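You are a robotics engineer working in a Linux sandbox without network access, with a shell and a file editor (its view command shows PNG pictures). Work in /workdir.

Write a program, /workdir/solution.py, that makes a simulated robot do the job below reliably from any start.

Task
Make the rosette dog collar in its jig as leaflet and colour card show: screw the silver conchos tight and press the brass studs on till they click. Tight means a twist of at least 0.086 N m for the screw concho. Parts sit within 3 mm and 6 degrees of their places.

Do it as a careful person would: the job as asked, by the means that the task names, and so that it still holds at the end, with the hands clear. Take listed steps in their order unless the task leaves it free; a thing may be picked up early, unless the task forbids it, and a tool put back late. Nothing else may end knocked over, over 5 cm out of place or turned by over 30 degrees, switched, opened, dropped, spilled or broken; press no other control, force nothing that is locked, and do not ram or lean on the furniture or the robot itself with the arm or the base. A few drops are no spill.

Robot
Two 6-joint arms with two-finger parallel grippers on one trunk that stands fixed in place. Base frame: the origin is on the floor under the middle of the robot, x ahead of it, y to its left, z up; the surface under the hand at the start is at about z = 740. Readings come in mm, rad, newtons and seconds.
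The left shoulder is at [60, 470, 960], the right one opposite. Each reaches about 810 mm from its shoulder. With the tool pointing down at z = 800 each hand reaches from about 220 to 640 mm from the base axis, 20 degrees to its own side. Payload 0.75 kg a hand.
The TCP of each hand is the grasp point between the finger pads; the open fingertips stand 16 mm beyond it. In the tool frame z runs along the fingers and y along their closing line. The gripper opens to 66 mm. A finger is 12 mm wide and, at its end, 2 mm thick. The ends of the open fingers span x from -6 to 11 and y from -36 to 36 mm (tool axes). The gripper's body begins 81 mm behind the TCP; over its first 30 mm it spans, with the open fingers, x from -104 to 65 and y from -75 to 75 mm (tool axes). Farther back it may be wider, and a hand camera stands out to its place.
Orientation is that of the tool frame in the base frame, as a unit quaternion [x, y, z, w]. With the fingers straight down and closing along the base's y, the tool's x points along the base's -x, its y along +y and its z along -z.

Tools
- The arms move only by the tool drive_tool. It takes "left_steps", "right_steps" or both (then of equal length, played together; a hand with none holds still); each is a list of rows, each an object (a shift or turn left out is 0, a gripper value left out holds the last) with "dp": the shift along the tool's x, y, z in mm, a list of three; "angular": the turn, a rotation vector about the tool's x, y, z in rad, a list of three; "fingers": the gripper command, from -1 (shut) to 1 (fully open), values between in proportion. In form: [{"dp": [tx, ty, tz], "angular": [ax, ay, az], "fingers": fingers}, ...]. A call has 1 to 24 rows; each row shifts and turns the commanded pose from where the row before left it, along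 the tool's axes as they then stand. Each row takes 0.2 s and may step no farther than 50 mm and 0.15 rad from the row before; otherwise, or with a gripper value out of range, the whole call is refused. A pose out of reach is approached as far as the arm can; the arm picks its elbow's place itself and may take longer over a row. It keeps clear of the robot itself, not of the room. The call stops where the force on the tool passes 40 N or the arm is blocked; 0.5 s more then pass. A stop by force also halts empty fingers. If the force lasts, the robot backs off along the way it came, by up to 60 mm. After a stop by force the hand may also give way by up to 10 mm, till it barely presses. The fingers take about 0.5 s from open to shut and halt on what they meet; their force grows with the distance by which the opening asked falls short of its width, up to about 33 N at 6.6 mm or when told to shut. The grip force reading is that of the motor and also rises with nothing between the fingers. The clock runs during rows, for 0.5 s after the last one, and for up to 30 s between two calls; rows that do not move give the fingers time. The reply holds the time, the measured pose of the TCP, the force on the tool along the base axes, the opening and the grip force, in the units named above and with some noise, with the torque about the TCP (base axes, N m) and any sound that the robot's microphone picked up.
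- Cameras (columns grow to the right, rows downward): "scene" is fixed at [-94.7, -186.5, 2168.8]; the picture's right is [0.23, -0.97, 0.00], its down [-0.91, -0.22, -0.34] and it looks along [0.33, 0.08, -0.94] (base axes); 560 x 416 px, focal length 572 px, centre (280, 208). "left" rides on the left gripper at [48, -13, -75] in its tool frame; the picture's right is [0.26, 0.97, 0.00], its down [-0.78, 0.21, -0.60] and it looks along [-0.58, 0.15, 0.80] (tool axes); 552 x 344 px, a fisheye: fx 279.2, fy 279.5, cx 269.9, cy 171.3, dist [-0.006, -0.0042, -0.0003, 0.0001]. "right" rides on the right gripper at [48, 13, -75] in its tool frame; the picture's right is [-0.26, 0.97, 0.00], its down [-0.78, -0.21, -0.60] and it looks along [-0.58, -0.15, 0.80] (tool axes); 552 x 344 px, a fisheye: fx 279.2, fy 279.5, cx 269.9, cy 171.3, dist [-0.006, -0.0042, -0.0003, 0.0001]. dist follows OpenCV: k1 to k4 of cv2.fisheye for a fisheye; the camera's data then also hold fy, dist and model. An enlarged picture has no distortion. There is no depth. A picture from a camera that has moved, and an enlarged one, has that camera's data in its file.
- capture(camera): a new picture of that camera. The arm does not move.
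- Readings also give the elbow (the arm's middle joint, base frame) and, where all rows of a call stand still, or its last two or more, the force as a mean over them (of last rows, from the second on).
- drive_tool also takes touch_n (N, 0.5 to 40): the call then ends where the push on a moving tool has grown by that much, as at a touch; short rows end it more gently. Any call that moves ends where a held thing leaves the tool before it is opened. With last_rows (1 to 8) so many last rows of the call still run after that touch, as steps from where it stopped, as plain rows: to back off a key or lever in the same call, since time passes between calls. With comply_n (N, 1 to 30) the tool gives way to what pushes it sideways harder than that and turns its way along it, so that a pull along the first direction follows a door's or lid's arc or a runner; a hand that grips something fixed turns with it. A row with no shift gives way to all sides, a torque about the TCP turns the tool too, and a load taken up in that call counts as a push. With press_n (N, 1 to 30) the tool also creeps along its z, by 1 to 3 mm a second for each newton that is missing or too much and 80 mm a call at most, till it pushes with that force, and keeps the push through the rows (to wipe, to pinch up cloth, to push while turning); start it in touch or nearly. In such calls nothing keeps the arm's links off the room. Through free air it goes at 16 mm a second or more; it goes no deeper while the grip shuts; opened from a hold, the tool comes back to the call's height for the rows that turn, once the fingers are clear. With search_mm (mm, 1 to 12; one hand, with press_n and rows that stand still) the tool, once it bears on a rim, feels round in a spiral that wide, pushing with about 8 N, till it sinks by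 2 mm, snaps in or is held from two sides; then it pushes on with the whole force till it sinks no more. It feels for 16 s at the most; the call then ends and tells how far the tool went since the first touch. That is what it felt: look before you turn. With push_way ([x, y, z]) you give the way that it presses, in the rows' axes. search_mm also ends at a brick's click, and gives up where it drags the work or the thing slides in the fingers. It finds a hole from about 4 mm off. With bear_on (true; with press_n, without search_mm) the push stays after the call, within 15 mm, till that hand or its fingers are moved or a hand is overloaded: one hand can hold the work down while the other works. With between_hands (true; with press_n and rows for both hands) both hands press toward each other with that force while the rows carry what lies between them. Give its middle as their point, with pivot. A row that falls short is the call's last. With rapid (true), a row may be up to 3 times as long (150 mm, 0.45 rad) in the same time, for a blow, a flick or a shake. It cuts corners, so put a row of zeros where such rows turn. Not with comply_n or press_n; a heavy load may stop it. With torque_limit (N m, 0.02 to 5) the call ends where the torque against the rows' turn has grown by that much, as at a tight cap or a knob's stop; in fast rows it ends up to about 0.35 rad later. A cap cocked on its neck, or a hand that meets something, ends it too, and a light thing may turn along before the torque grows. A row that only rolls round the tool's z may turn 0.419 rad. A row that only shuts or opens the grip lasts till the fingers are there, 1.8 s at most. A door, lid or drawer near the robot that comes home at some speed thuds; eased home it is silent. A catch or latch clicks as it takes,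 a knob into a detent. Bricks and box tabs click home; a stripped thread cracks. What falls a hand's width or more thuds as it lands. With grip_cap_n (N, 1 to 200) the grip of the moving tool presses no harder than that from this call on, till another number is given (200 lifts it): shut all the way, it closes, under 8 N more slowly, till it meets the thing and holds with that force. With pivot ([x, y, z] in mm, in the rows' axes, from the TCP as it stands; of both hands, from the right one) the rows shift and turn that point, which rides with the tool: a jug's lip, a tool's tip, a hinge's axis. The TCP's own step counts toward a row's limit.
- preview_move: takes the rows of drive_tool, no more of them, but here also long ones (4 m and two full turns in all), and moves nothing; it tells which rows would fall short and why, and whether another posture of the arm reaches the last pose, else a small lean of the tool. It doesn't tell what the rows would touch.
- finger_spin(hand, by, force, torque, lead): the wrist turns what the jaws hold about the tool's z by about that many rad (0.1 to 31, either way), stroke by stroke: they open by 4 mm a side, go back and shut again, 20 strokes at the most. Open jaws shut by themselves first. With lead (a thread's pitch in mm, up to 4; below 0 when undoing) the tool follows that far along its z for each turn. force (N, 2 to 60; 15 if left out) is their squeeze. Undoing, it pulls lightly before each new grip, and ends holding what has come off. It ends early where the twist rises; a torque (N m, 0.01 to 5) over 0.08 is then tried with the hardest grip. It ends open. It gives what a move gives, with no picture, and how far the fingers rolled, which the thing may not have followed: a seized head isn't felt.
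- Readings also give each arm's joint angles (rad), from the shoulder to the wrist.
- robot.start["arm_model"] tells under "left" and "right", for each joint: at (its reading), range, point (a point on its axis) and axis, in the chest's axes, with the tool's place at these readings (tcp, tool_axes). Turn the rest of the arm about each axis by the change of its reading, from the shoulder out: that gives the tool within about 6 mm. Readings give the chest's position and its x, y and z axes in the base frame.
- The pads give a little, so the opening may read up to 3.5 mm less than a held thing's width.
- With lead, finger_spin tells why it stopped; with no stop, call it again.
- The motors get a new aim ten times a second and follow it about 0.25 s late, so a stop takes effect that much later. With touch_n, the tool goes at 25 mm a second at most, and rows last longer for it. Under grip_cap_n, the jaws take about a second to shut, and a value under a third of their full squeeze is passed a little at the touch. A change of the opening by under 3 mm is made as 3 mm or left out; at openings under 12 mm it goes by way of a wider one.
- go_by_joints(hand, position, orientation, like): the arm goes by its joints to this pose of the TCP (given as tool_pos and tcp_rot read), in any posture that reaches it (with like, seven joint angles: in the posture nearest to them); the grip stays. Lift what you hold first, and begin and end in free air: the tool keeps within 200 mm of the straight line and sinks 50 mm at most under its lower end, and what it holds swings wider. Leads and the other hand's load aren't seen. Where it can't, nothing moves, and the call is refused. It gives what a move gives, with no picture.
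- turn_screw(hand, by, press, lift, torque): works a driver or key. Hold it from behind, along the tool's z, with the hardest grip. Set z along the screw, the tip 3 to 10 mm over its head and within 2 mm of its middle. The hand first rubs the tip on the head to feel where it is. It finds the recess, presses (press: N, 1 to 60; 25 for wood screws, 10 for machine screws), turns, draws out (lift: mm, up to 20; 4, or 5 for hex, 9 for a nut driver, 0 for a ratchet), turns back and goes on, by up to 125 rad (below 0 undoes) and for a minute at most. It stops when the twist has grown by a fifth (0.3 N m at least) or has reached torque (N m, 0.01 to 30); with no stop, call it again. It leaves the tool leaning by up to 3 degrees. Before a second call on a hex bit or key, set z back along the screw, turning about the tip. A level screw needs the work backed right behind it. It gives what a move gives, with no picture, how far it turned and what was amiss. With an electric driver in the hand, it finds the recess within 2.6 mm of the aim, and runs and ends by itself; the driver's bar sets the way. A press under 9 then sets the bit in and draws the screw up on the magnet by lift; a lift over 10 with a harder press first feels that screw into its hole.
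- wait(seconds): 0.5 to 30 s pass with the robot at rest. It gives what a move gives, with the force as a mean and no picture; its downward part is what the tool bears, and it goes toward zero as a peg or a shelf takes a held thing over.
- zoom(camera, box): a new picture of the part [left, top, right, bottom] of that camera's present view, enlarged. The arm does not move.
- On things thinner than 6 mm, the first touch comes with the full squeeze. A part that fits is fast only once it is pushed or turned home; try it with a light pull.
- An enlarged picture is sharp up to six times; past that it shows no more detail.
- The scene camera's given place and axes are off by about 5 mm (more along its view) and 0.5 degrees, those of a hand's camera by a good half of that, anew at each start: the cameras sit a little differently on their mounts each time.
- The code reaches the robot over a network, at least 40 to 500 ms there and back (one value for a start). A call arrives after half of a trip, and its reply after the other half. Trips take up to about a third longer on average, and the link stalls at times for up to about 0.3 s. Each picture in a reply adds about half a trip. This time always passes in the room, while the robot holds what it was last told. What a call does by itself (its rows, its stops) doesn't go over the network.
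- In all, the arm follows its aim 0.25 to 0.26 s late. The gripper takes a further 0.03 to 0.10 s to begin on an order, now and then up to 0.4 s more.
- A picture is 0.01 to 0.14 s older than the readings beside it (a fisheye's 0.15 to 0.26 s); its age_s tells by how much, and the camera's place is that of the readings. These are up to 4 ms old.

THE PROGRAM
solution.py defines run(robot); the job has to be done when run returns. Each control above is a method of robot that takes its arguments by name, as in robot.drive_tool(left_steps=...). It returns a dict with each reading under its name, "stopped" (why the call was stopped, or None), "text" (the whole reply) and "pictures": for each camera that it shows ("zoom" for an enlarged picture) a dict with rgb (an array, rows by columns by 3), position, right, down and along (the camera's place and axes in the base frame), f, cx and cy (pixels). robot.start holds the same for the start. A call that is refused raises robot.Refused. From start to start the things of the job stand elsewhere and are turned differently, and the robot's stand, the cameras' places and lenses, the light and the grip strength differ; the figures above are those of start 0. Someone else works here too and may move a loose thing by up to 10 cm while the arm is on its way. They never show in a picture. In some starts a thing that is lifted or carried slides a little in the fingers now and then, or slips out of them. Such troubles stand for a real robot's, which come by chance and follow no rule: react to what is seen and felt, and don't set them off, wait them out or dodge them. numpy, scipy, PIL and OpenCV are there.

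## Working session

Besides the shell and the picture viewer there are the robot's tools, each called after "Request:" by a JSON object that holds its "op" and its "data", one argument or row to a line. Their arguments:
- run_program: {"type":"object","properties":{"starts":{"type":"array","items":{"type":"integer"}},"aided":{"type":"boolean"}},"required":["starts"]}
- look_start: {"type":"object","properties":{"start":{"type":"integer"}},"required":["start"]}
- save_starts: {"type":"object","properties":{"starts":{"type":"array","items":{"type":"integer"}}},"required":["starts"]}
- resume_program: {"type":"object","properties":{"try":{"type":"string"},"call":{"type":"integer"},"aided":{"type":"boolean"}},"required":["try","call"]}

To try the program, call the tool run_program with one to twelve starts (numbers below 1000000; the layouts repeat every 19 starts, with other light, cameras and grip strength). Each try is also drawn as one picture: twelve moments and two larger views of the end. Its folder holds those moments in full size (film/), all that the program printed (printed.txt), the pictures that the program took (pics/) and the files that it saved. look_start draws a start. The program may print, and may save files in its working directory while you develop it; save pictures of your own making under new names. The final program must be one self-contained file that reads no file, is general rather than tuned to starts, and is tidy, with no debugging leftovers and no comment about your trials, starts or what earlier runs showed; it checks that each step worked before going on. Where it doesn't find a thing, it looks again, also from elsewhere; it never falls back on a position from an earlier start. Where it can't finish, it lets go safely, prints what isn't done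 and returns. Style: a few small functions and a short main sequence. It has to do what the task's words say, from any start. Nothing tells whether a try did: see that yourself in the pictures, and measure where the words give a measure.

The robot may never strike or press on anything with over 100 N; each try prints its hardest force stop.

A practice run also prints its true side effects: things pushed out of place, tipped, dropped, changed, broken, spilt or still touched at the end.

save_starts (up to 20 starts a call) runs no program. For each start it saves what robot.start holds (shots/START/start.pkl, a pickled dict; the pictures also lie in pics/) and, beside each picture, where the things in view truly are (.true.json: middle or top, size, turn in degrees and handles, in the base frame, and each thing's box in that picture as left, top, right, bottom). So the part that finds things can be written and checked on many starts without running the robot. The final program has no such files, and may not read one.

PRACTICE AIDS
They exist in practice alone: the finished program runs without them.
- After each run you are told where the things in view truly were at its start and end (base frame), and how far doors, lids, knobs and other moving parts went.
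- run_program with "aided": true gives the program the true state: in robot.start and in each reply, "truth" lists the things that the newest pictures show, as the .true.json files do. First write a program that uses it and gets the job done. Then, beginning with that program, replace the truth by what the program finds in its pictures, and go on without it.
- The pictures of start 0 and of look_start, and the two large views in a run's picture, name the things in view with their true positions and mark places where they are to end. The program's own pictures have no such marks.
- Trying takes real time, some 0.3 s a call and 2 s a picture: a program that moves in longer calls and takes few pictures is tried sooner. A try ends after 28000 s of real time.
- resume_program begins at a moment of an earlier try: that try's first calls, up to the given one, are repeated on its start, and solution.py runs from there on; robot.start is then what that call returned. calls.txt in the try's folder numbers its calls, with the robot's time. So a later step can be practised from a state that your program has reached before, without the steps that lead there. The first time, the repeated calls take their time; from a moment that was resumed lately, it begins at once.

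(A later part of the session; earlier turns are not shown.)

```bash
cd /workdir; cat src/a_geom.py src/b_view.py
```

```text
"""Make the rosette dog collar: face strap, large and small rosettes, conchos, studs."""
import contextlib
import itertools
from collections import namedtuple

import cv2
import numpy as np
from scipy import ndimage
from scipy.spatial.transform import Rotation

# ---------------------------------------------------------------- the kit (mm)
TABLE = 740.0
RAIL, COLLAR, PINS = TABLE + 14.5, TABLE + 16.0, TABLE + 18.0       # PINS: where the board holds its rosettes
JIG_HALF, JIG_ENDS = 29.8, (-265.0, 244.2)
POSTS = np.array([152, 125, 85, 42.5, 0, -42.5, -85, -125, -152])    # from the buckle on
LONG = (2, 4, 6)
LARGE_COLOURS, SMALL_COLOURS = ('teal', 'red', 'purple'), ('yellow', 'white', 'orange')     # as on the colour card
LAYERS = COLLAR + np.array([4, 8.8])       # where large and small rosettes lie
POST_TOPS = COLLAR + np.array([17.4 if i in LONG else 8.4 for i in range(9)])
PETAL, FLUTE = np.pi / 6, np.pi / 8
TIGHT = 0.086       # N m
SLIP_LEVER = 0.0045     # N m of twist that the pads pass to a concho before they slip, for each newton of squeeze
UP = np.array([0.0, 0.0, 1.0])
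TIP = np.array([-2.2, 0, 15.8])     # the lower corner of the fingertips, in tool axes


class Trouble(Exception):
    """A step that did not work."""


def require(condition, complaint):
    if not condition:
        raise Trouble(complaint)


# ---------------------------------------------------------------- geometry
def rz(a):
    c, s = np.cos(a), np.sin(a)
    return np.array([[c, -s, 0], [s, c, 0], [0, 0, 1.0]])


def ry(a):
    c, s = np.cos(a), np.sin(a)
    return np.array([[c, 0, s], [0, 1.0, 0], [-s, 0, c]])


def turn(vector):
    return Rotation.from_rotvec(vector).as_matrix()


def rotvec(matrix):
    return Rotation.from_matrix(matrix).as_rotvec()


def norm(v):
    return np.linalg.norm(v, axis=-1)


def unit(v):
    return v / norm(v)[..., None]


def wrapped(angle, period=2 * np.pi):
    return (angle + period / 2) % period - period / 2


def pose_variance(shift, twist):
    return np.diag(np.repeat([shift, twist], 3) ** 2.0)


def eased(count):
    """Shares of a move that starts and ends gently."""
    return (1 - np.cos(np.linspace(0, np.pi, count + 1)[1:])) / 2


def leaning(heading, lean):
    """Tool axes with the fingers leaning toward a heading and the camera above them."""
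    return rz(heading + np.pi) @ ry(np.pi + lean)


def heading_of(axes):
    return np.arctan2(axes[0, 1], -axes[1, 1])


def robust_fit(residuals, x, steps, prior, scale, rounds=5):
    """Gauss-Newton with Cauchy weights; prior is (mean, spread) of x."""
    x = np.array(x, float)
    mean, spread = prior
    for _ in range(rounds):
        r = residuals(x)
        slope = np.array([(residuals(x + d) - r) / d.sum() for d in np.diag(steps)]).T
        weighted = slope.T / (scale ** 2 + r ** 2)
        x -= np.linalg.solve(weighted @ slope + np.diag(1.0 / np.square(spread)),
                             weighted @ r + (x - mean) / np.square(spread))
    return x


def finger_points(width, side, step=9):
    """Points on the outline of one finger, in tool axes."""
    z = np.r_[np.arange(16, -22, -step), -22, -38, -52, -64, -75]
    edges = np.c_[np.interp(-z, [-16, 38, 52, 75], [-2.2, -20, -28, -21]),
                  np.interp(-z, [-16, 38, 52, 75], [6.5, 22, 30, 21])]
    faces = np.c_[np.interp(-z, [0, 55], [0, 4]), np.interp(-z, [-16, 9, 39, 52], [2, 13, 24, 28])]
    return np.array([[x, side * (width / 2 + y), k] for k, xs, ys in zip(z, edges, faces)
                     for x in (*xs, xs.mean()) for y in ys])


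class Chain:
    """Kinematics of one arm, with all joints counted the way of the right arm."""

    def __init__(self, start, side):
        model = start['arm_model'][side]
        points = np.array(model['point'])
        way = np.sign(model['axis'][0][2])
        self.signs = np.array([way, 1, 1, way, 1, way])
        at = np.delete(model['at'], 2) * self.signs
        self.shoulder = points[1] + start['chest position']
        self.upper = (rz(at[0]) @ ry(at[1])).T @ (points[3] - points[1]) * [1, 0, 1]
        self.fore, self.tool = norm(points[5] - points[3]), norm(model['tcp'] - points[5])

    def frames(self, q):
        """Place and axes of the tool, and a point and direction for each joint."""
        base = rz(q[0])
        fore = base @ ry(q[1] + q[2])
        rolled = fore @ rz(q[3])
        axes = rolled @ ry(q[4]) @ rz(q[5])
        elbow = self.shoulder + base @ ry(q[1]) @ self.upper
        wrist = elbow + fore[:, 2] * self.fore
        points = np.array([self.shoulder, self.shoulder, elbow, wrist, wrist, wrist])
        ways = np.array([UP, base[:, 1], base[:, 1], fore[:, 2], rolled[:, 1], axes[:, 2]])
        return wrist + axes[:, 2] * self.tool, axes, points, ways

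    def forward(self, q):
        return self.frames(q)[:2]

    def jacobian(self, q, point=(0, 0, 0)):
        place, axes, points, ways = self.frames(q)
        return np.vstack([np.cross(ways, place + axes @ point - points).T, ways.T])

    def loads(self, q):
        """The arm's own weight on each joint, as a lever in metres."""
        place, _, points, ways = self.frames(q)
        links = np.array([points[2] - points[1], points[3] - points[2], place - points[3]])
        shares = np.array([[0, 0, 0], [1, .62, .25], [0, .62, .25], [0, 0, .25], [0, 0, .25], [0, 0, 0]])
        return (np.cross(shares @ links, -UP) * ways).sum(1) / 1000

    def inverse(self, place, axes):
        wrist = place - axes[:, 2] * self.tool - self.shoulder
        upper, skew = norm(self.upper), np.arctan2(self.upper[0], self.upper[2])
        cosine = (wrist @ wrist - upper ** 2 - self.fore ** 2) / (2 * upper * self.fore)
        bend = np.arccos(np.clip(cosine, -1, 1))
        base = np.arctan2(wrist[1], wrist[0])
        lift = (np.arctan2(np.hypot(*wrist[:2]), wrist[2]) - skew
                - np.arctan2(self.fore * np.sin(bend), upper + self.fore * np.cos(bend)))
        rest = (rz(base) @ ry(lift + bend + skew)).T @ axes
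        return np.array([base, lift, bend + skew, np.arctan2(rest[1, 2], rest[0, 2]),
                         np.arccos(np.clip(rest[2, 2], -1, 1)), np.arctan2(rest[2, 1], -rest[2, 0])])


ERROR_SPREAD = np.r_[[0.03] * 3, [0.05] * 3, [0.005] * 3, [0.02] * 4]    # joints, camera, sag

# ---------------------------------------------------------------- pictures
class View:
    """One picture, with its camera placed where the arm's calibration says it is."""

    def __init__(self, picture, arm):
        self.picture, self.arm, self.q, self.width = picture, arm, arm.q.copy(), arm.width
        self.rgb = picture['rgb']
        self.fisheye = picture.get('model') == 'fisheye'
        place, axes = arm.chain.forward(self.q)
        self.mount = axes.T @ (picture['position'] - place)
        self.gaze = axes.T @ np.column_stack([picture[k] for k in ('right', 'down', 'along')])
        self.locate()

    def locate(self, errors=None):
        errors = self.arm.errors if errors is None else errors
        self.tip, self.tool = self.arm.true_pose(self.q, errors)
        skew = self.tool @ turn(errors[6:9])
        self.eye = self.tip + skew @ (self.mount + self.arm.camera_shift - TIP)
        self.axes = skew @ self.gaze
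        return self

    def project(self, points):
        c = self.picture
        x, y, z = np.moveaxis((points - self.eye) @ self.axes, -1, 0)
        if self.fisheye:
            off = np.hypot(x, y) + 1e-9
            angle = np.arctan2(off, z)
            gain = angle * np.polyval([*c['dist'][::-1], 1], angle ** 2) / off
        else:
            gain = 1 / np.maximum(z, 1e-3)
        return np.stack([c['cx'] + c['f'] * gain * x, c['cy'] + c.get('fy', c['f']) * gain * y], -1)

    def hidden(self):
        """Mask of the pixels behind the fingers or outside the lens' circle."""
        c = self.picture
        rows, columns = np.ogrid[:self.rgb.shape[0], :self.rgb.shape[1]]
        mask = np.uint8(np.hypot(columns - c['cx'], rows - c['cy']) > 1.1 * c['f'])
        for side in (-1, 1):
            outline = self.project(self.tip + (finger_points(self.width, side) - TIP) @ self.tool.T)
            for i in range(0, len(outline) - 6, 6):
                cv2.fillConvexPoly(mask, cv2.convexHull(outline[i:i + 12].clip(-5e3, 5e3).astype(np.int32)), 1)
        return mask

    def sees(self, points, slant=1.2):
        """Which points lie in the open, and not too far to the side for their depth."""
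        free = 1 - cv2.dilate(self.hidden(), np.ones((7, 7)))
        rays = points - self.eye
        return (self.sample(free, points) > 0) & (norm(rays[..., :2]) < -slant * rays[..., 2])

    def logs(self, blur=0.7):
        """Logarithms of red, green and blue: their differences do not depend on shade."""
        return np.log(cv2.GaussianBlur(self.rgb.astype(np.float32), (0, 0), blur) + 4)

    def sample(self, image, points, outside=0):
        """The values of a picture-sized array at points of the room."""
        uv = self.project(points).astype(np.float32)
        values = cv2.remap(image, uv[..., 0], uv[..., 1], cv2.INTER_LINEAR, borderValue=(outside,) * 3)
        return values.reshape(points.shape[:-1] + image.shape[2:])


def edge_field(logs, blur, power, faint=0.1):
    """Strength and doubled direction of the colour edges at each pixel."""
    colours = cv2.GaussianBlur(logs, (0, 0), blur) @ np.float32([[.2, 1, 0], [.2, -1, -1], [.2, 0, 1]])
    du, dv = (cv2.Sobel(colours, -1, *order, scale=2.5 * blur / 8) for order in ((1, 0), (0, 1)))
    uu, vv, uv = (product @ np.ones(3, np.float32) for product in (du * du, dv * dv, du * dv))
    return np.dstack([uu - vv, 2 * uv]) / ((uu + vv + faint ** 2) ** power)[..., None]


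def match(view, outline, along, start, spans, seen=None, nodes=11):
    """Search, coarse to fine, for the numbers that lay an outline on a picture's edges.

    outline turns the numbers into points of the room, and along is the outline's direction there.
    Gives the numbers and the share of the outline that the picture bears out."""
    x, spans = np.array(start, float), np.array(spans, float)
    lattice = np.stack(np.meshgrid(*[np.linspace(-1, 1, nodes)] * len(x)), -1).reshape(-1, len(x))
    seen = 1 - cv2.dilate(view.hidden(), np.ones((9, 9))) if seen is None else seen
    finest = 0.8 if view.fisheye else 1.6

    def support(pixels, power):
        u, v = np.moveaxis(pixels, -1, 0).astype(np.float32)
        field = cv2.remap(edge_field(view.logs(0.5), blur, power) * seen[..., None], u, v, cv2.INTER_LINEAR)
        return (field * facing).sum(2).mean(1)

    while True:
        pixels = view.project(outline(x))
        du, dv = unit(view.project(outline(x) + 0.1 * along) - pixels).T
        facing = np.c_[dv * dv - du * du, -2 * du * dv]
        flows = np.array([view.project(outline(x + d)) - pixels for d in np.diag(spans)])
        step = np.median(norm(flows), 1).max() * 2 / (nodes - 1)
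        blur = max(0.5 * step, finest)
        x += spans * lattice[support(pixels + np.tensordot(lattice, flows, 1), 0.75).argmax()]
        spans *= 3.6 / (nodes - 1)
        if step < 0.2 * finest:
            return x, support(view.project(outline(x))[None], 1)[0]


def circle(radius, count):
    """Points of a level circle about the origin, and its direction at them."""
    angles = np.linspace(0, 2 * np.pi, count, endpoint=False)
    spokes = np.c_[np.cos(angles), np.sin(angles), 0 * angles]
    return radius * spokes, np.cross(UP, spokes)


def rings(*sizes):
    """The outline of a turned part from its level rings, each (radius, height)."""
    points, along = circle(1, 72)
    return np.vstack([radius * points + height * UP for radius, height in sizes]), np.tile(along, (len(sizes), 1))


def petals(radius):
    """The outline of a rosette with a petal along x, and its hole."""
    points, along = (part[np.r_[-5:6]] for part in circle(0.26 * radius, 36))
    arcs = [((points + [0.74 * radius, 0, 3.3]) @ rz(i * PETAL).T, along @ rz(i * PETAL).T) for i in range(12)]
    return tuple(map(np.vstack, zip(*arcs, rings((2.95, 4)))))


def flutes():
    """The outline of a concho's knurled rim."""
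    corners = circle(1, 32)[0] * np.tile([9.5, 8.8], 16)[:, None] + 8 * UP
    along = np.roll(corners, -1, 0) - corners
    return np.vstack([corners + share * along for share in (0.15, 0.4, 0.6, 0.85)]), np.tile(unit(along), (4, 1))


def find_round(view, outline, guess, reach, depth, yaw=0.0):
    """How clearly a round thing shows near a guess, and its place."""
    points, along = (part @ rz(yaw).T for part in outline)
    ways = np.array([[1, 0, 0], [0, 1, 0], unit(view.eye - guess)])
    x, clarity = match(view, lambda x: guess + x @ ways + points, along, (0, 0, 0), (reach, reach, depth))
    return clarity, guess + x @ ways


def find_petals(view, outline, guess):
    """Clarity, place and exact yaw of a rosette that lies close to a guess."""
    points, along = outline
    x, clarity = match(view, lambda x: guess + x[:3] + points @ rz(x[3]).T, along, (0, 0, 0, 0),
                       (1.5, 1.5, 2.5, PETAL / 2), nodes=7)
    return clarity, guess + x[:3], wrapped(x[3], PETAL)


def flute_pattern(yaw):
    """What edge_field gives along a concho's rim, in a level picture of ten pixels to the millimetre."""
    points, along = (part[:, :2] @ rz(yaw)[:2, :2].T for part in flutes())
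    pattern = np.zeros((201, 201, 2), np.float32)
    pattern[tuple(np.rint(10 * points + 100).astype(int).T)] = np.c_[along ** 2 @ [1, -1], -2 * along.prod(1)] / len(points)
    return pattern


def find_concho(view, guess, reach, depth):
    """Clarity, place and yaw of a concho in an enlarged picture; its rim is faint on light leather, so all are tried."""
    logs, seen = view.logs(0.5), 1 - cv2.dilate(view.hidden(), np.ones((9, 9)))
    yaws, fits = FLUTE * np.arange(12) / 12, []
    for foot in guess + np.outer(np.linspace(-depth, depth, 7), unit(view.eye - guess)):
        points = grid(foot[:2], [reach + 10] * 2, 0.1, foot[2] + 8)
        field = edge_field(view.sample(logs, points), 1.8, 1, 0.01) * view.sample(seen, points)[..., None]
        scores = np.array([cv2.matchTemplate(field, flute_pattern(yaw), cv2.TM_CCORR) for yaw in yaws])
        scores -= 0.7 * np.roll(scores, 6, 0)
        k, i, j = np.unravel_index(scores.argmax(), scores.shape)
        fits.append((scores.max(), points[i + 100, j + 100] - 8 * UP, yaws[k]))
    return max(fits, key=lambda fit: fit[0])


def camera_shift(view):
    """How far the camera sits from its nominal place, by the outline of the fingertips."""
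    corners = np.array([[-2.2, 0, 15.8], [6.4, 0, 15.7], [6.6, 1.8, 17.5], [-8.8, 1.5, -6],
                        [8.3, 0.5, -6], [11.8, 11.8, -6]]) + [0, view.width / 2, 0]
    points, along = [], []
    for tip in (corners, corners * [1, -1, 1]):
        tip = view.tip + (tip - TIP) @ view.tool.T
        hull = cv2.convexHull(view.project(tip).astype(np.float32), returnPoints=False)[:, 0]
        for i, j in zip(hull, np.roll(hull, -1)):
            if min(i, j) < 3:
                edge = np.linspace(tip[i], tip[j], int(norm(tip[i] - tip[j])) + 2)[1:-1]
                points += list(edge)
                along += [unit(tip[j] - tip[i])] * len(edge)
    shift, _ = match(view, lambda x: points - view.tool @ x, np.array(along), (0, 0, 0), (8, 8, 7),
                     np.ones(view.rgb.shape[:2], np.float32), 21)
    return view.arm.camera_shift + shift


def grid(middle, half, step, z):
    """Points of a level rectangle; rows run along x and columns along y."""
    xs, ys = (m + np.arange(-h, h + step / 2, step) for m, h in zip(middle, half))
    return np.stack(np.meshgrid(xs, ys, [z], indexing='ij'), -1)[:, :, 0]


WARM, DARK = (1, 0, -1), (0, -1, 0)     # mixes of log red, green and blue


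def jig_outline(jig, eye):
    """Edge points of jig and collar: place, outward direction and what fades outward."""
    edges = []
    for side in (-1, 1):
        facing = side * (eye[0] - jig[0]) > JIG_HALF
        for y in np.arange(JIG_ENDS[0] + 8, JIG_ENDS[1] - 4, 7):
            edges.append((side * JIG_HALF, y, TABLE if facing else RAIL, side, 0, *WARM))
        inner = (16.5, RAIL) if side * (eye[0] - jig[0]) > -150 else (14.7, COLLAR)
        for y in np.arange(-220, 180, 7):
            edges.append((side * inner[0], y, inner[1], side, 0, *DARK))
        end = JIG_ENDS[side > 0]
        for x in np.arange(-26, 27, 3):
            edges.append((x, end, TABLE if side * (eye[1] - jig[1] - end) > 0 else RAIL, 0, side, *WARM))
    edges = np.array(edges)
    return edges[:, :3] + [*jig, 0], np.c_[edges[:, 3:5], np.zeros(len(edges))], edges[:, 5:]


def trace_edges(view, points, outward, mixes, reach):
    """Look across each expected edge; gives which were found, their pixels and normals."""
    pixels = view.project(points)
    along = view.project(points + np.cross(outward, UP)) - pixels
    normals = unit(along[:, ::-1] * [-1, 1])
    normals *= np.sign(((view.project(points + outward) - pixels) * normals).sum(1))[:, None]
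    offsets = np.arange(-reach - 2, reach + 2.1, 0.5)
    u, v = (pixels[:, None] + offsets[:, None] * normals[:, None]).astype(np.float32).transpose(2, 0, 1)
    profile = (cv2.remap(view.logs(), u, v, cv2.INTER_LINEAR) * mixes[:, None]).sum(2)
    covered = cv2.remap(cv2.dilate(view.hidden(), np.ones((21, 21))), u, v, cv2.INTER_NEAREST, borderValue=1)
    fall = -ndimage.gaussian_filter1d(profile, 1.2, axis=1, order=1) * 2
    best = np.argmax((fall * (1 - 0.3 * (offsets / reach) ** 2))[:, 4:-4], 1) + 4
    rows = np.arange(len(points))
    before, peak, after = (fall[rows, best + k] for k in (-1, 0, 1))
    found = (peak > 0.06) & (peak >= np.maximum(before, after)) & (covered[rows, best] == 0)
    shift = offsets[best] + 0.25 * (before - after) / np.minimum(before - 2 * peak + after, -1e-9)
    return found, pixels + shift[:, None] * normals, normals


def spot_jig(view, guess, spread):
    """Where the jig seems to lie in a view, as (middle, yaw): a dark band between two warm rails."""
    logs, seen = view.logs(1.0), 1 - view.hidden().astype(np.float32)
    best = (12,)
    for yaw in np.radians(np.arange(-10, 10.1, 1.25)):
        points = grid((0, 0), (spread + 46, spread + 270), 2, 0) @ rz(yaw).T + [*guess, RAIL]
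        flat = ndimage.uniform_filter1d(view.sample(logs, points), 4, axis=0)
        green, warm = flat[..., 1], flat @ np.float32(WARM)
        contrasts = [np.minimum(np.roll(green, 11 * s, 0) - green,
                                np.roll(warm, 11 * s, 0) - np.roll(warm, 21 * s, 0)) for s in (-1, 1)]
        whole = ndimage.minimum_filter1d(view.sample(seen, points), 43, axis=0, mode='constant') > 0.9
        votes = (np.clip(np.minimum(*contrasts) / 0.3, 0, 1) - 0.35) * whole
        totals = ndimage.uniform_filter1d(votes, 245, axis=1, mode='constant')[:, 130:-140] * 245
        totals -= 2 * np.abs(np.linspace(-1, 1, totals.shape[1]))
        i, j = np.unravel_index(totals.argmax(), totals.shape)
        if totals[i, j] > best[0]:
            best = (totals[i, j], points[i, j + 135, :2], yaw)
    return best[1:]


def fit_errors(arms, jig, sightings, scale):
    """Joint offsets, sag and camera mounts of both arms and the jig's place, from its edges."""
    def residuals(x):
        parts = []
        for view, points, pixels, normals in sightings:
            view.locate(x[2:].reshape(2, -1)[arms.index(view.arm)])
            parts.append(((view.project(points + [*x[:2], 0]) - pixels) * normals).sum(1))
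        return np.concatenate(parts)

    spread = np.r_[50, 50, ERROR_SPREAD, ERROR_SPREAD]
    x = robust_fit(residuals, np.r_[jig, arms[0].errors, arms[1].errors], spread / 200,
                   (np.r_[jig, np.zeros(26)], spread / 4), scale, 3)
    arms[0].errors, arms[1].errors = x[2:].reshape(2, -1)
    return x[:2]


def sight_jig(view, jig, reaches, seems):
    """The jig's edges in a view: their places on the jig, their pixels and their normals."""
    points, outward, mixes = jig_outline(jig, view.eye)
    points -= [*jig, 0]
    middle, yaw = seems
    parts = []
    for part, reach in zip((outward[:, 1] == 0, outward[:, 1] != 0), reaches):
        found, pixels, normals = trace_edges(view, points[part] @ rz(yaw).T + [*middle, 0], outward[part], mixes[part], reach)
        parts.append((points[part][found], pixels[found], normals[found]))
    return (view, *map(np.concatenate, zip(*parts)))


def calibrate(arms, views, jig):
    """Fit both arms' errors and the jig's place to the survey's views, ever more narrowly."""
    for arm in arms:
        arm.camera_shift = np.median([camera_shift(view) for view in views if view.arm is arm], 0)
    for spread, reaches, scale in ((50, (8, 50), 12), (24, (6, 50), 6), (0, (6, 30), 3),
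                                   (0, (4, 10), 1.2), (0, (3, 3), 0.6)):
        seems = [spot_jig(view.locate(), jig, spread) if spread else (jig, 0) for view in views]
        sightings = [sight_jig(view.locate(), jig, reaches, seen) for view, seen in zip(views, seems) if seen]
        jig = fit_errors(arms, jig, sightings, scale)
    for arm in arms:
        arm.table_tint = table_tint([view.locate() for view in views if view.arm is arm], jig)
    return jig
```

```bash
cd /workdir; cat src/c_arm.py src/d_plan.py src/e_survey.py
```

```text
# ---------------------------------------------------------------- arms
class Arm:
    """One arm, steered in joint space so that sag and friction can be allowed for."""
    STIFFNESS = np.array([240, 240, 240, 65, 65, 65])       # N m for each rad that a motor's aim leads
    SAG = np.array([0, -60, -22, -140, -68, 0]) / 1000      # rad of lead for each metre of the weight's lever
    FRICTION = np.array([[2.7, 7, 4.5, 2, 3, 2.6], [0, 32, 10, 0, 0, 0]]) / 1000      # rad, and rad for each metre

    def __init__(self, robot, side):
        self.robot, self.side = robot, side
        self.chain = Chain(robot.start, side)
        self.errors, self.camera_shift = np.zeros(13), np.zeros(3)
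        self.table_tint, self.clicked = np.zeros(2), False
        self.note(robot.start)
        self.aim, self.owed = self.q.copy(), np.zeros(6)        # the joint angles that the motors are told
        self.drift = np.linalg.solve(self.response(self.q), -self.SAG * self.chain.loads(self.q))
        self.doubt = pose_variance(10, 0.02)
        self.lens = View(robot.start['pictures'][side], self)

    def note(self, reply):
        """Take over the readings of a reply; the tool's pose refines the coarse joint angles."""
        self.reply = reply
        read = lambda name: np.array(reply[f'{self.side}_{name}'])
        q = np.delete(read('joint angles'), 2) * self.chain.signs
        place, axes = self.chain.forward(q)
        gap = np.r_[read('tool_pos') - place, rotvec(Rotation.from_quat(read('tcp_rot')).as_matrix() @ axes.T)]
        weights = np.repeat([10, 1400], 3)
        self.q = q + np.linalg.lstsq(np.vstack([self.chain.jacobian(q) * weights[:, None], np.eye(6) * 1800]),
                                     np.r_[gap * weights, np.zeros(6)], rcond=None)[0]
        self.width, self.squeeze = float(read('grip_width')), float(read('gripper_force'))
        self.clicked |= any(line.startswith('heard') and ('snap' in line or 'click' in line)
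                            for line in reply['text'].splitlines())

    def offsets(self, q, errors):
        return errors[:6] + np.r_[0, errors[9:], 0] * self.chain.loads(q)

    def true_pose(self, q=None, errors=None):
        """Where the fingertips truly are, and the tool's axes."""
        q = self.q if q is None else q
        place, axes = self.chain.forward(q + self.offsets(q, self.errors if errors is None else errors))
        return place + axes @ TIP, axes

    def solve(self, tip, axes):
        q = self.chain.inverse(tip - axes @ TIP, axes)
        return q - self.offsets(q, self.errors)

    def response(self, q):
        """How the joints answer a drift of the commanded pose: a shift, and a turn about the middle of the bench."""
        lever = np.eye(6)
        lever[:3, 3:] = np.cross(np.eye(3), self.chain.forward(q)[0] - [450, 0, 800]).T
        return np.linalg.solve(self.chain.jacobian(q), lever)

    def band(self, q):
        """Middle and half width of the range in which a motor's aim may lead without moving it."""
        loads = self.chain.loads(q)
        return self.SAG * loads + self.response(q) @ self.drift, self.FRICTION[0] + self.FRICTION[1] * abs(loads)

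    def learn(self, goal, ran):
        """Correct the drift, as a Kalman filter does, by how far the joints that ran have missed a goal."""
        surprise = max(1, norm(self.true_pose(goal)[0] - self.true_pose()[0]) / 2.5) ** 4
        self.doubt = self.doubt + pose_variance(0.12, 0.0003) * min(surprise, 2000)
        slope, jitter = self.response(self.q)[ran], np.linalg.inv(self.chain.jacobian(self.q))[ran]
        noise = jitter @ pose_variance(0.56, 0.0019) @ jitter.T + np.eye(len(slope)) * 0.001 ** 2
        gain = np.linalg.solve(slope @ self.doubt @ slope.T + noise, slope @ self.doubt).T
        self.drift = self.drift + gain @ (goal - self.q)[ran]
        self.doubt = self.doubt - gain @ slope @ self.doubt

    def play(self, aims, opening=None):
        """Send joint aims as rows, split where a row would be too long; what is rounded off is carried on."""
        rows, ends, aims = [], [self.aim], list(aims)
        while aims:
            (p0, r0), (p1, r1) = self.chain.forward(ends[-1]), self.chain.forward(aims[0])
            step = np.r_[r0.T @ (p1 - p0), rotvec(r0.T @ r1)] + self.owed
            shift, twist = step[:3].round(1), step[3:].round(4)
            if norm(shift) > 45 or norm(twist) > 0.14 or np.abs(aims[0] - ends[-1]).max() > 0.2:
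                aims.insert(0, (ends[-1] + aims[0]) / 2)
            else:
                rows.append({'dp': shift.tolist(), 'angular': twist.tolist()})
                ends.append(aims.pop(0))
                self.owed = step - np.r_[shift, twist]
        if opening is not None:
            rows[0]['fingers'] = float(np.clip(opening / 33 - 1, -1, 1))
        for i in range(0, len(rows), 24):
            self.note(self.robot.drive_tool(**{self.side + '_steps': rows[i:i + 24]}))
            self.aim = ends[i + 1:i + 25][-1]
            if self.reply['stopped'] or 'out of reach' in self.reply['text']:
                self.aim, self.doubt = self.q.copy(), self.doubt + pose_variance(4, 0.012)
                raise Trouble(self.reply['stopped'] or 'a pose was out of reach')

    def follow(self, path, opening=None, forces=None):
        """Work the fingers, then move along joint angles, each motor leading by the edge of its friction band.

        In touch with something, forces tells how hard to bear down at each step. In free air the drift is learnt."""
        aims, last, runs = [] if opening is None else [self.aim], self.q, np.zeros(6)
        for q, force in zip(path, np.zeros(len(path)) if forces is None else forces):
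            middle, half = self.band(q)
            step = (q - last) * (np.abs(q - last) > 0.001)
            runs, last = runs * (runs * step >= 0) + step, last + step
            push = -force * self.chain.jacobian(q, TIP)[2] / 1000 / self.STIFFNESS
            aims.append(q + middle + push + half * np.where(runs, np.sign(runs), np.tanh(push / 0.001)))
        self.play(aims + aims[-1:], opening)
        if forces is None and np.abs(runs[1:3]).min() > 0.007:
            self.learn(path[-1], runs != 0)

    def glide(self, place, axes=None, speed=30, opening=None):
        """Move the tool in a straight line, easing in and out."""
        p0, r0 = self.true_pose()
        twist = np.zeros(3) if axes is None else rotvec(r0.T @ axes)
        count = int(1.4 * max(norm(place - p0) / speed, norm(twist) / 0.12)) + 2
        self.follow([self.solve(p0 + s * (place - p0), r0 @ turn(s * twist)) for s in eased(count)], opening)

    def settle(self, place, axes, within=0.7):
        """Run up to a pose from above and inside until it is met.

        Coming always the same way, every joint stops at the same edge of its friction band."""
        q = self.solve(place, axes)
        inward = unit((self.chain.shoulder - place) * [1, 1, 0])
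        run = q - self.solve(place + 5 * UP + 2.5 * inward, axes)
        run = np.copysign(np.maximum(abs(run), [0.0025, 0.009, 0.012, 0.005, 0.005, 0.005]), run)
        for tries in range(8):
            self.follow([q - run, q - run, q - run / 2, q])
            if norm((self.true_pose()[0] - place) * [1, 1, 0.5]) < within + 0.25 * tries:
                return
        raise Trouble('the hand does not come to rest in its place')

    def lower(self, place, axes):
        """Go down to a pose in short steps, bearing a little harder where the hand stalls; gives how far it fell short."""
        stalls, gap = 0, self.true_pose()[0][2] - place[2]
        while stalls < 3 and gap > 0.8:
            self.follow([self.solve(place + max(gap - 3, 0) * UP, axes)], None, [1.2 * stalls])
            before, gap = gap, self.true_pose()[0][2] - place[2]
            stalls += before - gap < 0.6
        return gap

    def rub(self, middle, radius, force):
        """Bear down and lead the fingertips round a small circle, with the joints that stick least."""
        angles = np.arange(14) * np.pi / 6
        rim = np.r_[np.c_[np.cos(angles), np.sin(angles)] * radius, [[0, 0]]] + (middle - self.true_pose()[0])[:2]
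        slope = self.chain.jacobian(self.q, TIP)[:2] * [0.2, 0, 0, 1, 1, 0]
        steps = rim @ np.linalg.pinv(slope).T * [0.2, 0, 0, 1, 1, 0]
        self.follow(self.q + steps, None, [force] * len(steps))

    def bear(self, force):
        """Bear down with a force where the hand stands; 0 takes the load off."""
        self.follow([self.q] * 2, None, [force] * 2)

    def grip(self, opening):
        self.play([self.aim] * 2, opening)
        return self.width

    def look(self):
        return View(self.robot.capture(camera=self.side)['pictures'][self.side], self)

    def zoom(self, point, radius):
        """An enlarged picture of the surroundings of a point."""
        lens = self.lens
        lens.q = self.q
        lens.locate()
        height, width = lens.rgb.shape[:2]
        half = np.clip(lens.picture['f'] * radius / norm(point - lens.eye), 46, height / 2)
        u, v = np.clip(lens.project(point), half, [width - half, height - half])
        box = [int(round(b)) for b in (u - half, v - half, u + half, v + half)]
        return View(self.robot.zoom(camera=self.side, box=box)['pictures']['zoom'], self)


# ---------------------------------------------------------------- postures and paths
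def box_points(xs, ys, zs, step=14):
    spans = [np.linspace(a, b, int((b - a) / step) + 2) for a, b in (xs, ys, zs)]
    return np.stack(np.meshgrid(*spans), -1).reshape(-1, 3)


HAND_BODY = np.vstack([box_points((-22, 22), (-76, 76), (-102, -74)),       # finger rail
                       box_points((36, 66), (-26, 26), (-95, -64)),         # camera
                       box_points((-112, 66), (-24, 24), (-150, -106)),     # brackets
                       box_points((-36, 36), (-36, 36), (-240, -150), 36)])     # wrist
LEANS = np.radians([35, 42])     # leaning, the hands reach farther and their cameras look straight down
HOVER = TABLE + 47      # a part this high is well over the posts
CLEAR = TABLE + 57      # fingertips this high pass over everything but the cards
HEADINGS = np.radians(np.arange(-180, 180, 3))
CELLS = grid((470, 0), (430, 760), 2.0, TABLE)
Way = namedtuple('Way', 'cost heading lean axes q')


def cell_values(chart, points):
    """What a chart of the table holds at some points."""
    index = np.rint((points[..., :2] - CELLS[0, 0, :2]) / 2).astype(int)
    return chart[tuple(np.moveaxis(np.clip(index, 0, np.array(chart.shape) - 1), -1, 0))]


def headroom(heights, points):
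    """How far the lowest of some points is above what stands under it."""
    return (points[..., 2] - cell_values(heights, points)).min()


def joint_room(q):
    """How far a posture is from the joints' ends, the stretched elbow and the straight wrist."""
    return min(2 * (1.185 - q[1]), q[2] - 0.62, 2.8 - q[2], 2.97 - abs(q[3]), q[4] - 0.2, 2.07 - q[4], 3.0 - abs(q[5]))


def postures(arm, tip, heights, opening, leans=LEANS, headings=HEADINGS):
    """The ways to have the fingertips at a place, best first."""
    fingers = np.vstack([finger_points(opening, side, 3) for side in (-1, 1)]) - TIP
    ways = []
    for lean, heading in itertools.product(leans, headings):
        axes = leaning(heading, lean)
        q = arm.solve(tip, axes)
        room = joint_room(q)
        if room < 0 or joint_room(arm.solve(np.r_[tip[:2], max(tip[2], CLEAR)], axes)) < -0.03:
            continue
        near = headroom(heights, tip + fingers @ axes.T + [0, 0, 2])
        body = headroom(heights, tip + (HAND_BODY - TIP) @ axes.T) - 6
        if body > 0:
            strain = 0.05 / (room + 0.05) + 0.6 * max(0, 1.25 - q[2]) + 0.3 * max(0, 0.6 - q[4])
            ways.append(Way(strain + 2 / (body + 2) + 0.2 * max(0, -near) + 0.3 * lean, heading, lean, axes, q))
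    return sorted(ways, key=lambda way: way.cost)


def rise(arm):
    """Lift the hand straight up, clear of everything low."""
    tip = arm.true_pose()[0]
    if tip[2] < CLEAR - 4:
        arm.glide(np.r_[tip[:2], CLEAR])


def travel(arm, q, heights, opening=None):
    """Go to a high posture by the joints, arching over whatever is in the hand's way."""
    rise(arm)
    heights = np.maximum(heights, CLEAR - 18)
    hand = np.vstack([HAND_BODY] + [finger_points(opening or arm.width, side) for side in (-1, 1)]) - TIP
    count = int(np.abs((q - arm.q) * [3, 3, 2, 1, 1, 1]).max() / 0.09) + 3
    shares = np.linspace(0, 1, count + 1)[1:, None]
    line = arm.q + (1 - np.cos(np.pi * shares)) / 2 * (q - arm.q)
    best = (-np.inf, line)
    for arch in np.arange(0, 0.8, 0.02):
        path = line + arch * np.sin(np.pi * shares).clip(0) ** 0.7 * [0, -1, 0.5, 0, 0, 0]
        path[:, 2] = np.minimum(path[:, 2], np.maximum(line[:, 2], 2.6))
        rooms = np.array([headroom(heights, p + hand @ r.T) for p, r in map(arm.true_pose, path)])
        best = max(best, (rooms.min(), path), key=lambda way: way[0])
        if rooms.min() > min(14, rooms[0] - 2, rooms[-1] - 2):
            break
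    arm.follow(list(best[1]), opening)


def approach(arm, tip, axes, heights, opening=None):
    """Travel to above a pose and come straight down to it."""
    travel(arm, arm.solve(np.r_[tip[:2], max(tip[2], CLEAR)], axes), heights, opening)
    if tip[2] < CLEAR:
        arm.glide(tip, axes)


def thread(arm, tip, axes, depth, sure, least):
    """Lower a held thing's hole over a post, whose top it meets at this pose; unless it surely sinks, rub round for it."""
    for radius in (0, 1.2, 2.2):
        if radius:
            arm.rub(tip, radius, 3)
        sunk = depth - arm.lower(tip - depth * UP, axes)
        if sunk > sure:
            return
    require(sunk > least, 'the part does not find its post')

# ---------------------------------------------------------------- finding things
# rim: height of the visible edge; period: turn after which the outline repeats; tint: against the table
Kind = namedtuple('Kind', 'radius rim height outline period tint')
LARGE, SMALL = (18.3, 3.6, 4, petals(19), PETAL), (13.0, 3.6, 4, petals(13.5), PETAL)
KINDS = {'teal': Kind(*LARGE, (-1.18, -0.10)), 'yellow': Kind(*SMALL, (0.41, -1.28)),
         'red': Kind(*LARGE, (1.59, -0.20)), 'white': Kind(*SMALL, (0.25, -0.27)),
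         'purple': Kind(*LARGE, (0.76, 0.53)), 'orange': Kind(*SMALL, (1.01, -0.74)),
         'concho': Kind(9.15, 7.0, 11, flutes(), FLUTE, (0.21, -0.18)),
         'stud': Kind(7.0, 8.0, 12, rings((6.96, 8)), 0, (0.40, -0.94))}
TINTS = np.float32([[1, 0], [-1, -1], [0, 1]])      # log red and log blue against log green


def table_tint(views, jig):
    """The table's colour as one camera sees it."""
    points = grid((jig[0] - 120, 0), (85, 450), 5, TABLE)
    tints = np.vstack([(v.sample(v.logs(), points) @ TINTS)[v.sees(points)] for v in views])
    warmth = tints[:, 0] - tints[:, 1]
    return np.median(tints[warmth < np.percentile(warmth, 60)], 0)


def likeness(tints, tint):
    """How well tints agree with a part's: its hue counts, less so its depth."""
    way, size = unit(np.array(tint)), norm(tint)
    depth, stray = tints @ way / size, tints @ (way[::-1] * [1, -1])
    return np.clip(np.minimum(4 * depth - 1.8, 6 - 3 * depth), 0, 1) * np.exp(-(stray / (0.1 + 0.15 * size)) ** 2)


def find_parts(views, name, floor, middle, half):
    """Round things of a part's size and colour in a rectangle, as (score, place of the foot), best first."""
    kind, step = KINDS[name], 1.25
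    points = grid(middle, half, step, floor + kind.rim)
    span = step * np.arange(-17, 18)
    spokes = span + 1j * span[:, None]
    ring = np.exp(-((abs(spokes) - kind.radius) / 0.8) ** 2)
    ring = ring / ring.sum() * np.exp(2j * np.angle(spokes))
    face = np.float32(abs(abs(spokes) - 0.6 * kind.radius) < 0.25 * kind.radius)
    total, weights = 0, 0.1
    for view in views:
        logs = view.sample(view.logs(0.5), points)
        field = edge_field(logs, 0.8, 1)
        roundness = cv2.filter2D(field[..., 0], -1, ring.real) + cv2.filter2D(field[..., 1], -1, ring.imag)
        colour = cv2.filter2D(likeness(logs @ TINTS - view.arm.table_tint, kind.tint), -1, face / face.sum())
        seen = cv2.erode(np.uint8(view.sees(points)), np.ones((int(2 * kind.radius / step),) * 2))
        weight = seen * ((view.eye[2] - floor) / norm(points - view.eye)) ** 6
        total = total + weight * cv2.dilate(roundness.clip(0) ** 2 * colour, np.ones((5, 5)))
        weights = weights + weight
    score = cv2.GaussianBlur(total / weights, (0, 0), 1.5)
    rows, columns = np.nonzero((score > 0.05) & (score == cv2.dilate(score, np.ones((17, 17)))))
    return sorted(zip(score[rows, columns], points[rows, columns] - kind.rim * UP), key=lambda spot: -spot[0])


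def find_post_top(view, shank):
    """How clearly the flat tip of a post shows, and its place: seen at a slant, it lies beyond the post's shank."""
    slant = (shank - view.eye) * [1, 1, 0] / (view.eye[2] - shank[2])
    points, along = rings((0.95, 0), (2.1, -1.5))
    clear = (points[:, 2] == 0) | (points @ slant > 0)
    middle, ways = shank + 7 * slant, np.array([7 * slant + 0.4 * unit(slant), 0.4 * np.cross(UP, unit(slant))])
    x, clarity = match(view, lambda x: middle + x @ ways + points[clear], along[clear], (0, 0), (1, 1), nodes=15)
    return clarity, middle + x @ ways


def find_post(view, guess):
    """How clearly a post shows from above, as a bright disc in a dark hole, and the place of its top."""
    points = grid(guess[:2], (10, 10), 0.1, guess[2] - 1.5)
    slopes = np.dstack(np.gradient(cv2.GaussianBlur(view.sample(view.logs(), points)[..., 0], (0, 0), 1.2)))
    slopes /= np.hypot(norm(slopes), 0.05)[..., None]
    span = 0.1 * np.arange(-26, 27)
    spokes = span[:, None] + 1j * span
    ring = np.exp(-((abs(spokes) - 2.1) / 0.15) ** 2)
    ring = -ring / ring.sum() * np.exp(1j * np.angle(spokes))
    score = (cv2.filter2D(slopes[..., 0], -1, ring.real) + cv2.filter2D(slopes[..., 1], -1, ring.imag))[26:-26, 26:-26]
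    clarity, top = find_post_top(view, points[26:-26, 26:-26].reshape(-1, 3)[score.argmax()] + 1.5 * UP)
    return (score.max() + clarity) / 2, top


def find_band(view, guess):
    """How clearly the strap shows from above, as a stitched light band on the dark collar, and a place on its middle line."""
    light, seen = np.exp(view.logs()[..., 1]), 1 - view.hidden()
    band = np.interp(abs(np.linspace(-13.5, 13.5, 541)), [9.3, 9.6, 10, 10.3, 11.85, 12.15], [1, .3, .3, 1, 1, 0])
    fits = []
    for place in guess + np.outer(np.linspace(-6, 6, 41), unit(view.eye - guess)):
        points = grid(place[:2], (19.5, 12), 0.05, place[2])[:, ::10]
        profile = np.average(view.sample(light, points), 1, view.sample(seen, points) + 1e-4)
        scores = cv2.matchTemplate(np.float32(profile), np.float32(band), cv2.TM_CCOEFF_NORMED)
        fits.append((scores.max(), place + [0.05 * scores.argmax() - 6, 0, 0]))
    return max(fits, key=lambda fit: fit[0])


def find_holes(view, z):
    """Places of the dark dots with a light, warm rim in a level plane."""
    points = grid(view.eye[:2], [1.2 * (view.eye[2] - z)] * 2, 1.0, z)
    logs = view.sample(view.logs(0.5), points)
    light = cv2.GaussianBlur(logs[..., 1], (0, 0), 1.0)
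    spokes = [(int(round(6.5 * np.cos(a))), int(round(6.5 * np.sin(a)))) for a in np.arange(12) * np.pi / 6]
    depth = cv2.GaussianBlur(np.min([np.roll(light, s, (0, 1)) for s in spokes], 0) - light, (0, 0), 1.0)
    rim = cv2.blur(logs @ TINTS - np.float32(view.arm.table_tint), (13, 13))
    dots = (depth > 0.3) & (depth == cv2.dilate(depth, np.ones((9, 9)))) & view.sees(points)
    return points[dots & (rim[..., 1] < -0.3) & (rim[..., 0] < 0.75)]


def find_strap(views, z):
    """The strap by its row of holes, as (holes seen, middle, direction toward the buckle's side)."""
    best = (0, None, None)
    for view in views:
        holes = find_holes(view, z)
        for a, b in itertools.permutations(holes, 2):
            if b[1] < a[1] or not 75 < norm(b - a) < 95:
                continue
            way = unit(b - a)
            for post in POSTS:
                misses = norm(a + np.outer(POSTS - post, way)[:, None] - holes).min(1)
                score = np.clip(1.5 - misses / 5, 0, 1).sum()
                if score > best[0]:
                    best = (score, a - post * way, way)
    return best


def bare_table(views, points):
    """Where the table's own colour shows."""
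    votes = weights = 0
    for view in views:
        tints = view.sample(view.logs(), points) @ TINTS - view.arm.table_tint
        weight = view.sees(points, 1.5) * ((view.eye[2] - TABLE) / norm(points - view.eye)) ** 4
        votes = votes + weight * ((tints[..., 0] - tints[..., 1] < 0.17) & (norm(tints) < 0.35))
        weights = weights + weight
    return votes > 0.4 * weights + 0.02


def card_heights(bare, points, jig):
    """Heights of the leaflet and the colour card, which lean back from their feet."""
    x, y = np.moveaxis(points[..., :2] - jig, -1, 0)
    beyond = (x > JIG_HALF + 8) | ((x > -30) & ((y < JIG_ENDS[0] - 12) | (y > JIG_ENDS[1] + 120)))
    covered = cv2.morphologyEx(np.uint8(beyond & ~bare), cv2.MORPH_OPEN, np.ones((17, 17)))
    covered = cv2.dilate(np.maximum.accumulate(covered, 0), np.ones((3, 3))) > 0
    foot = ndimage.minimum_filter1d(np.where(covered, x, 1e3).min(0), 41)
    return TABLE + covered * np.clip(10 + 1.7 * (x - foot), 0, 270)
```

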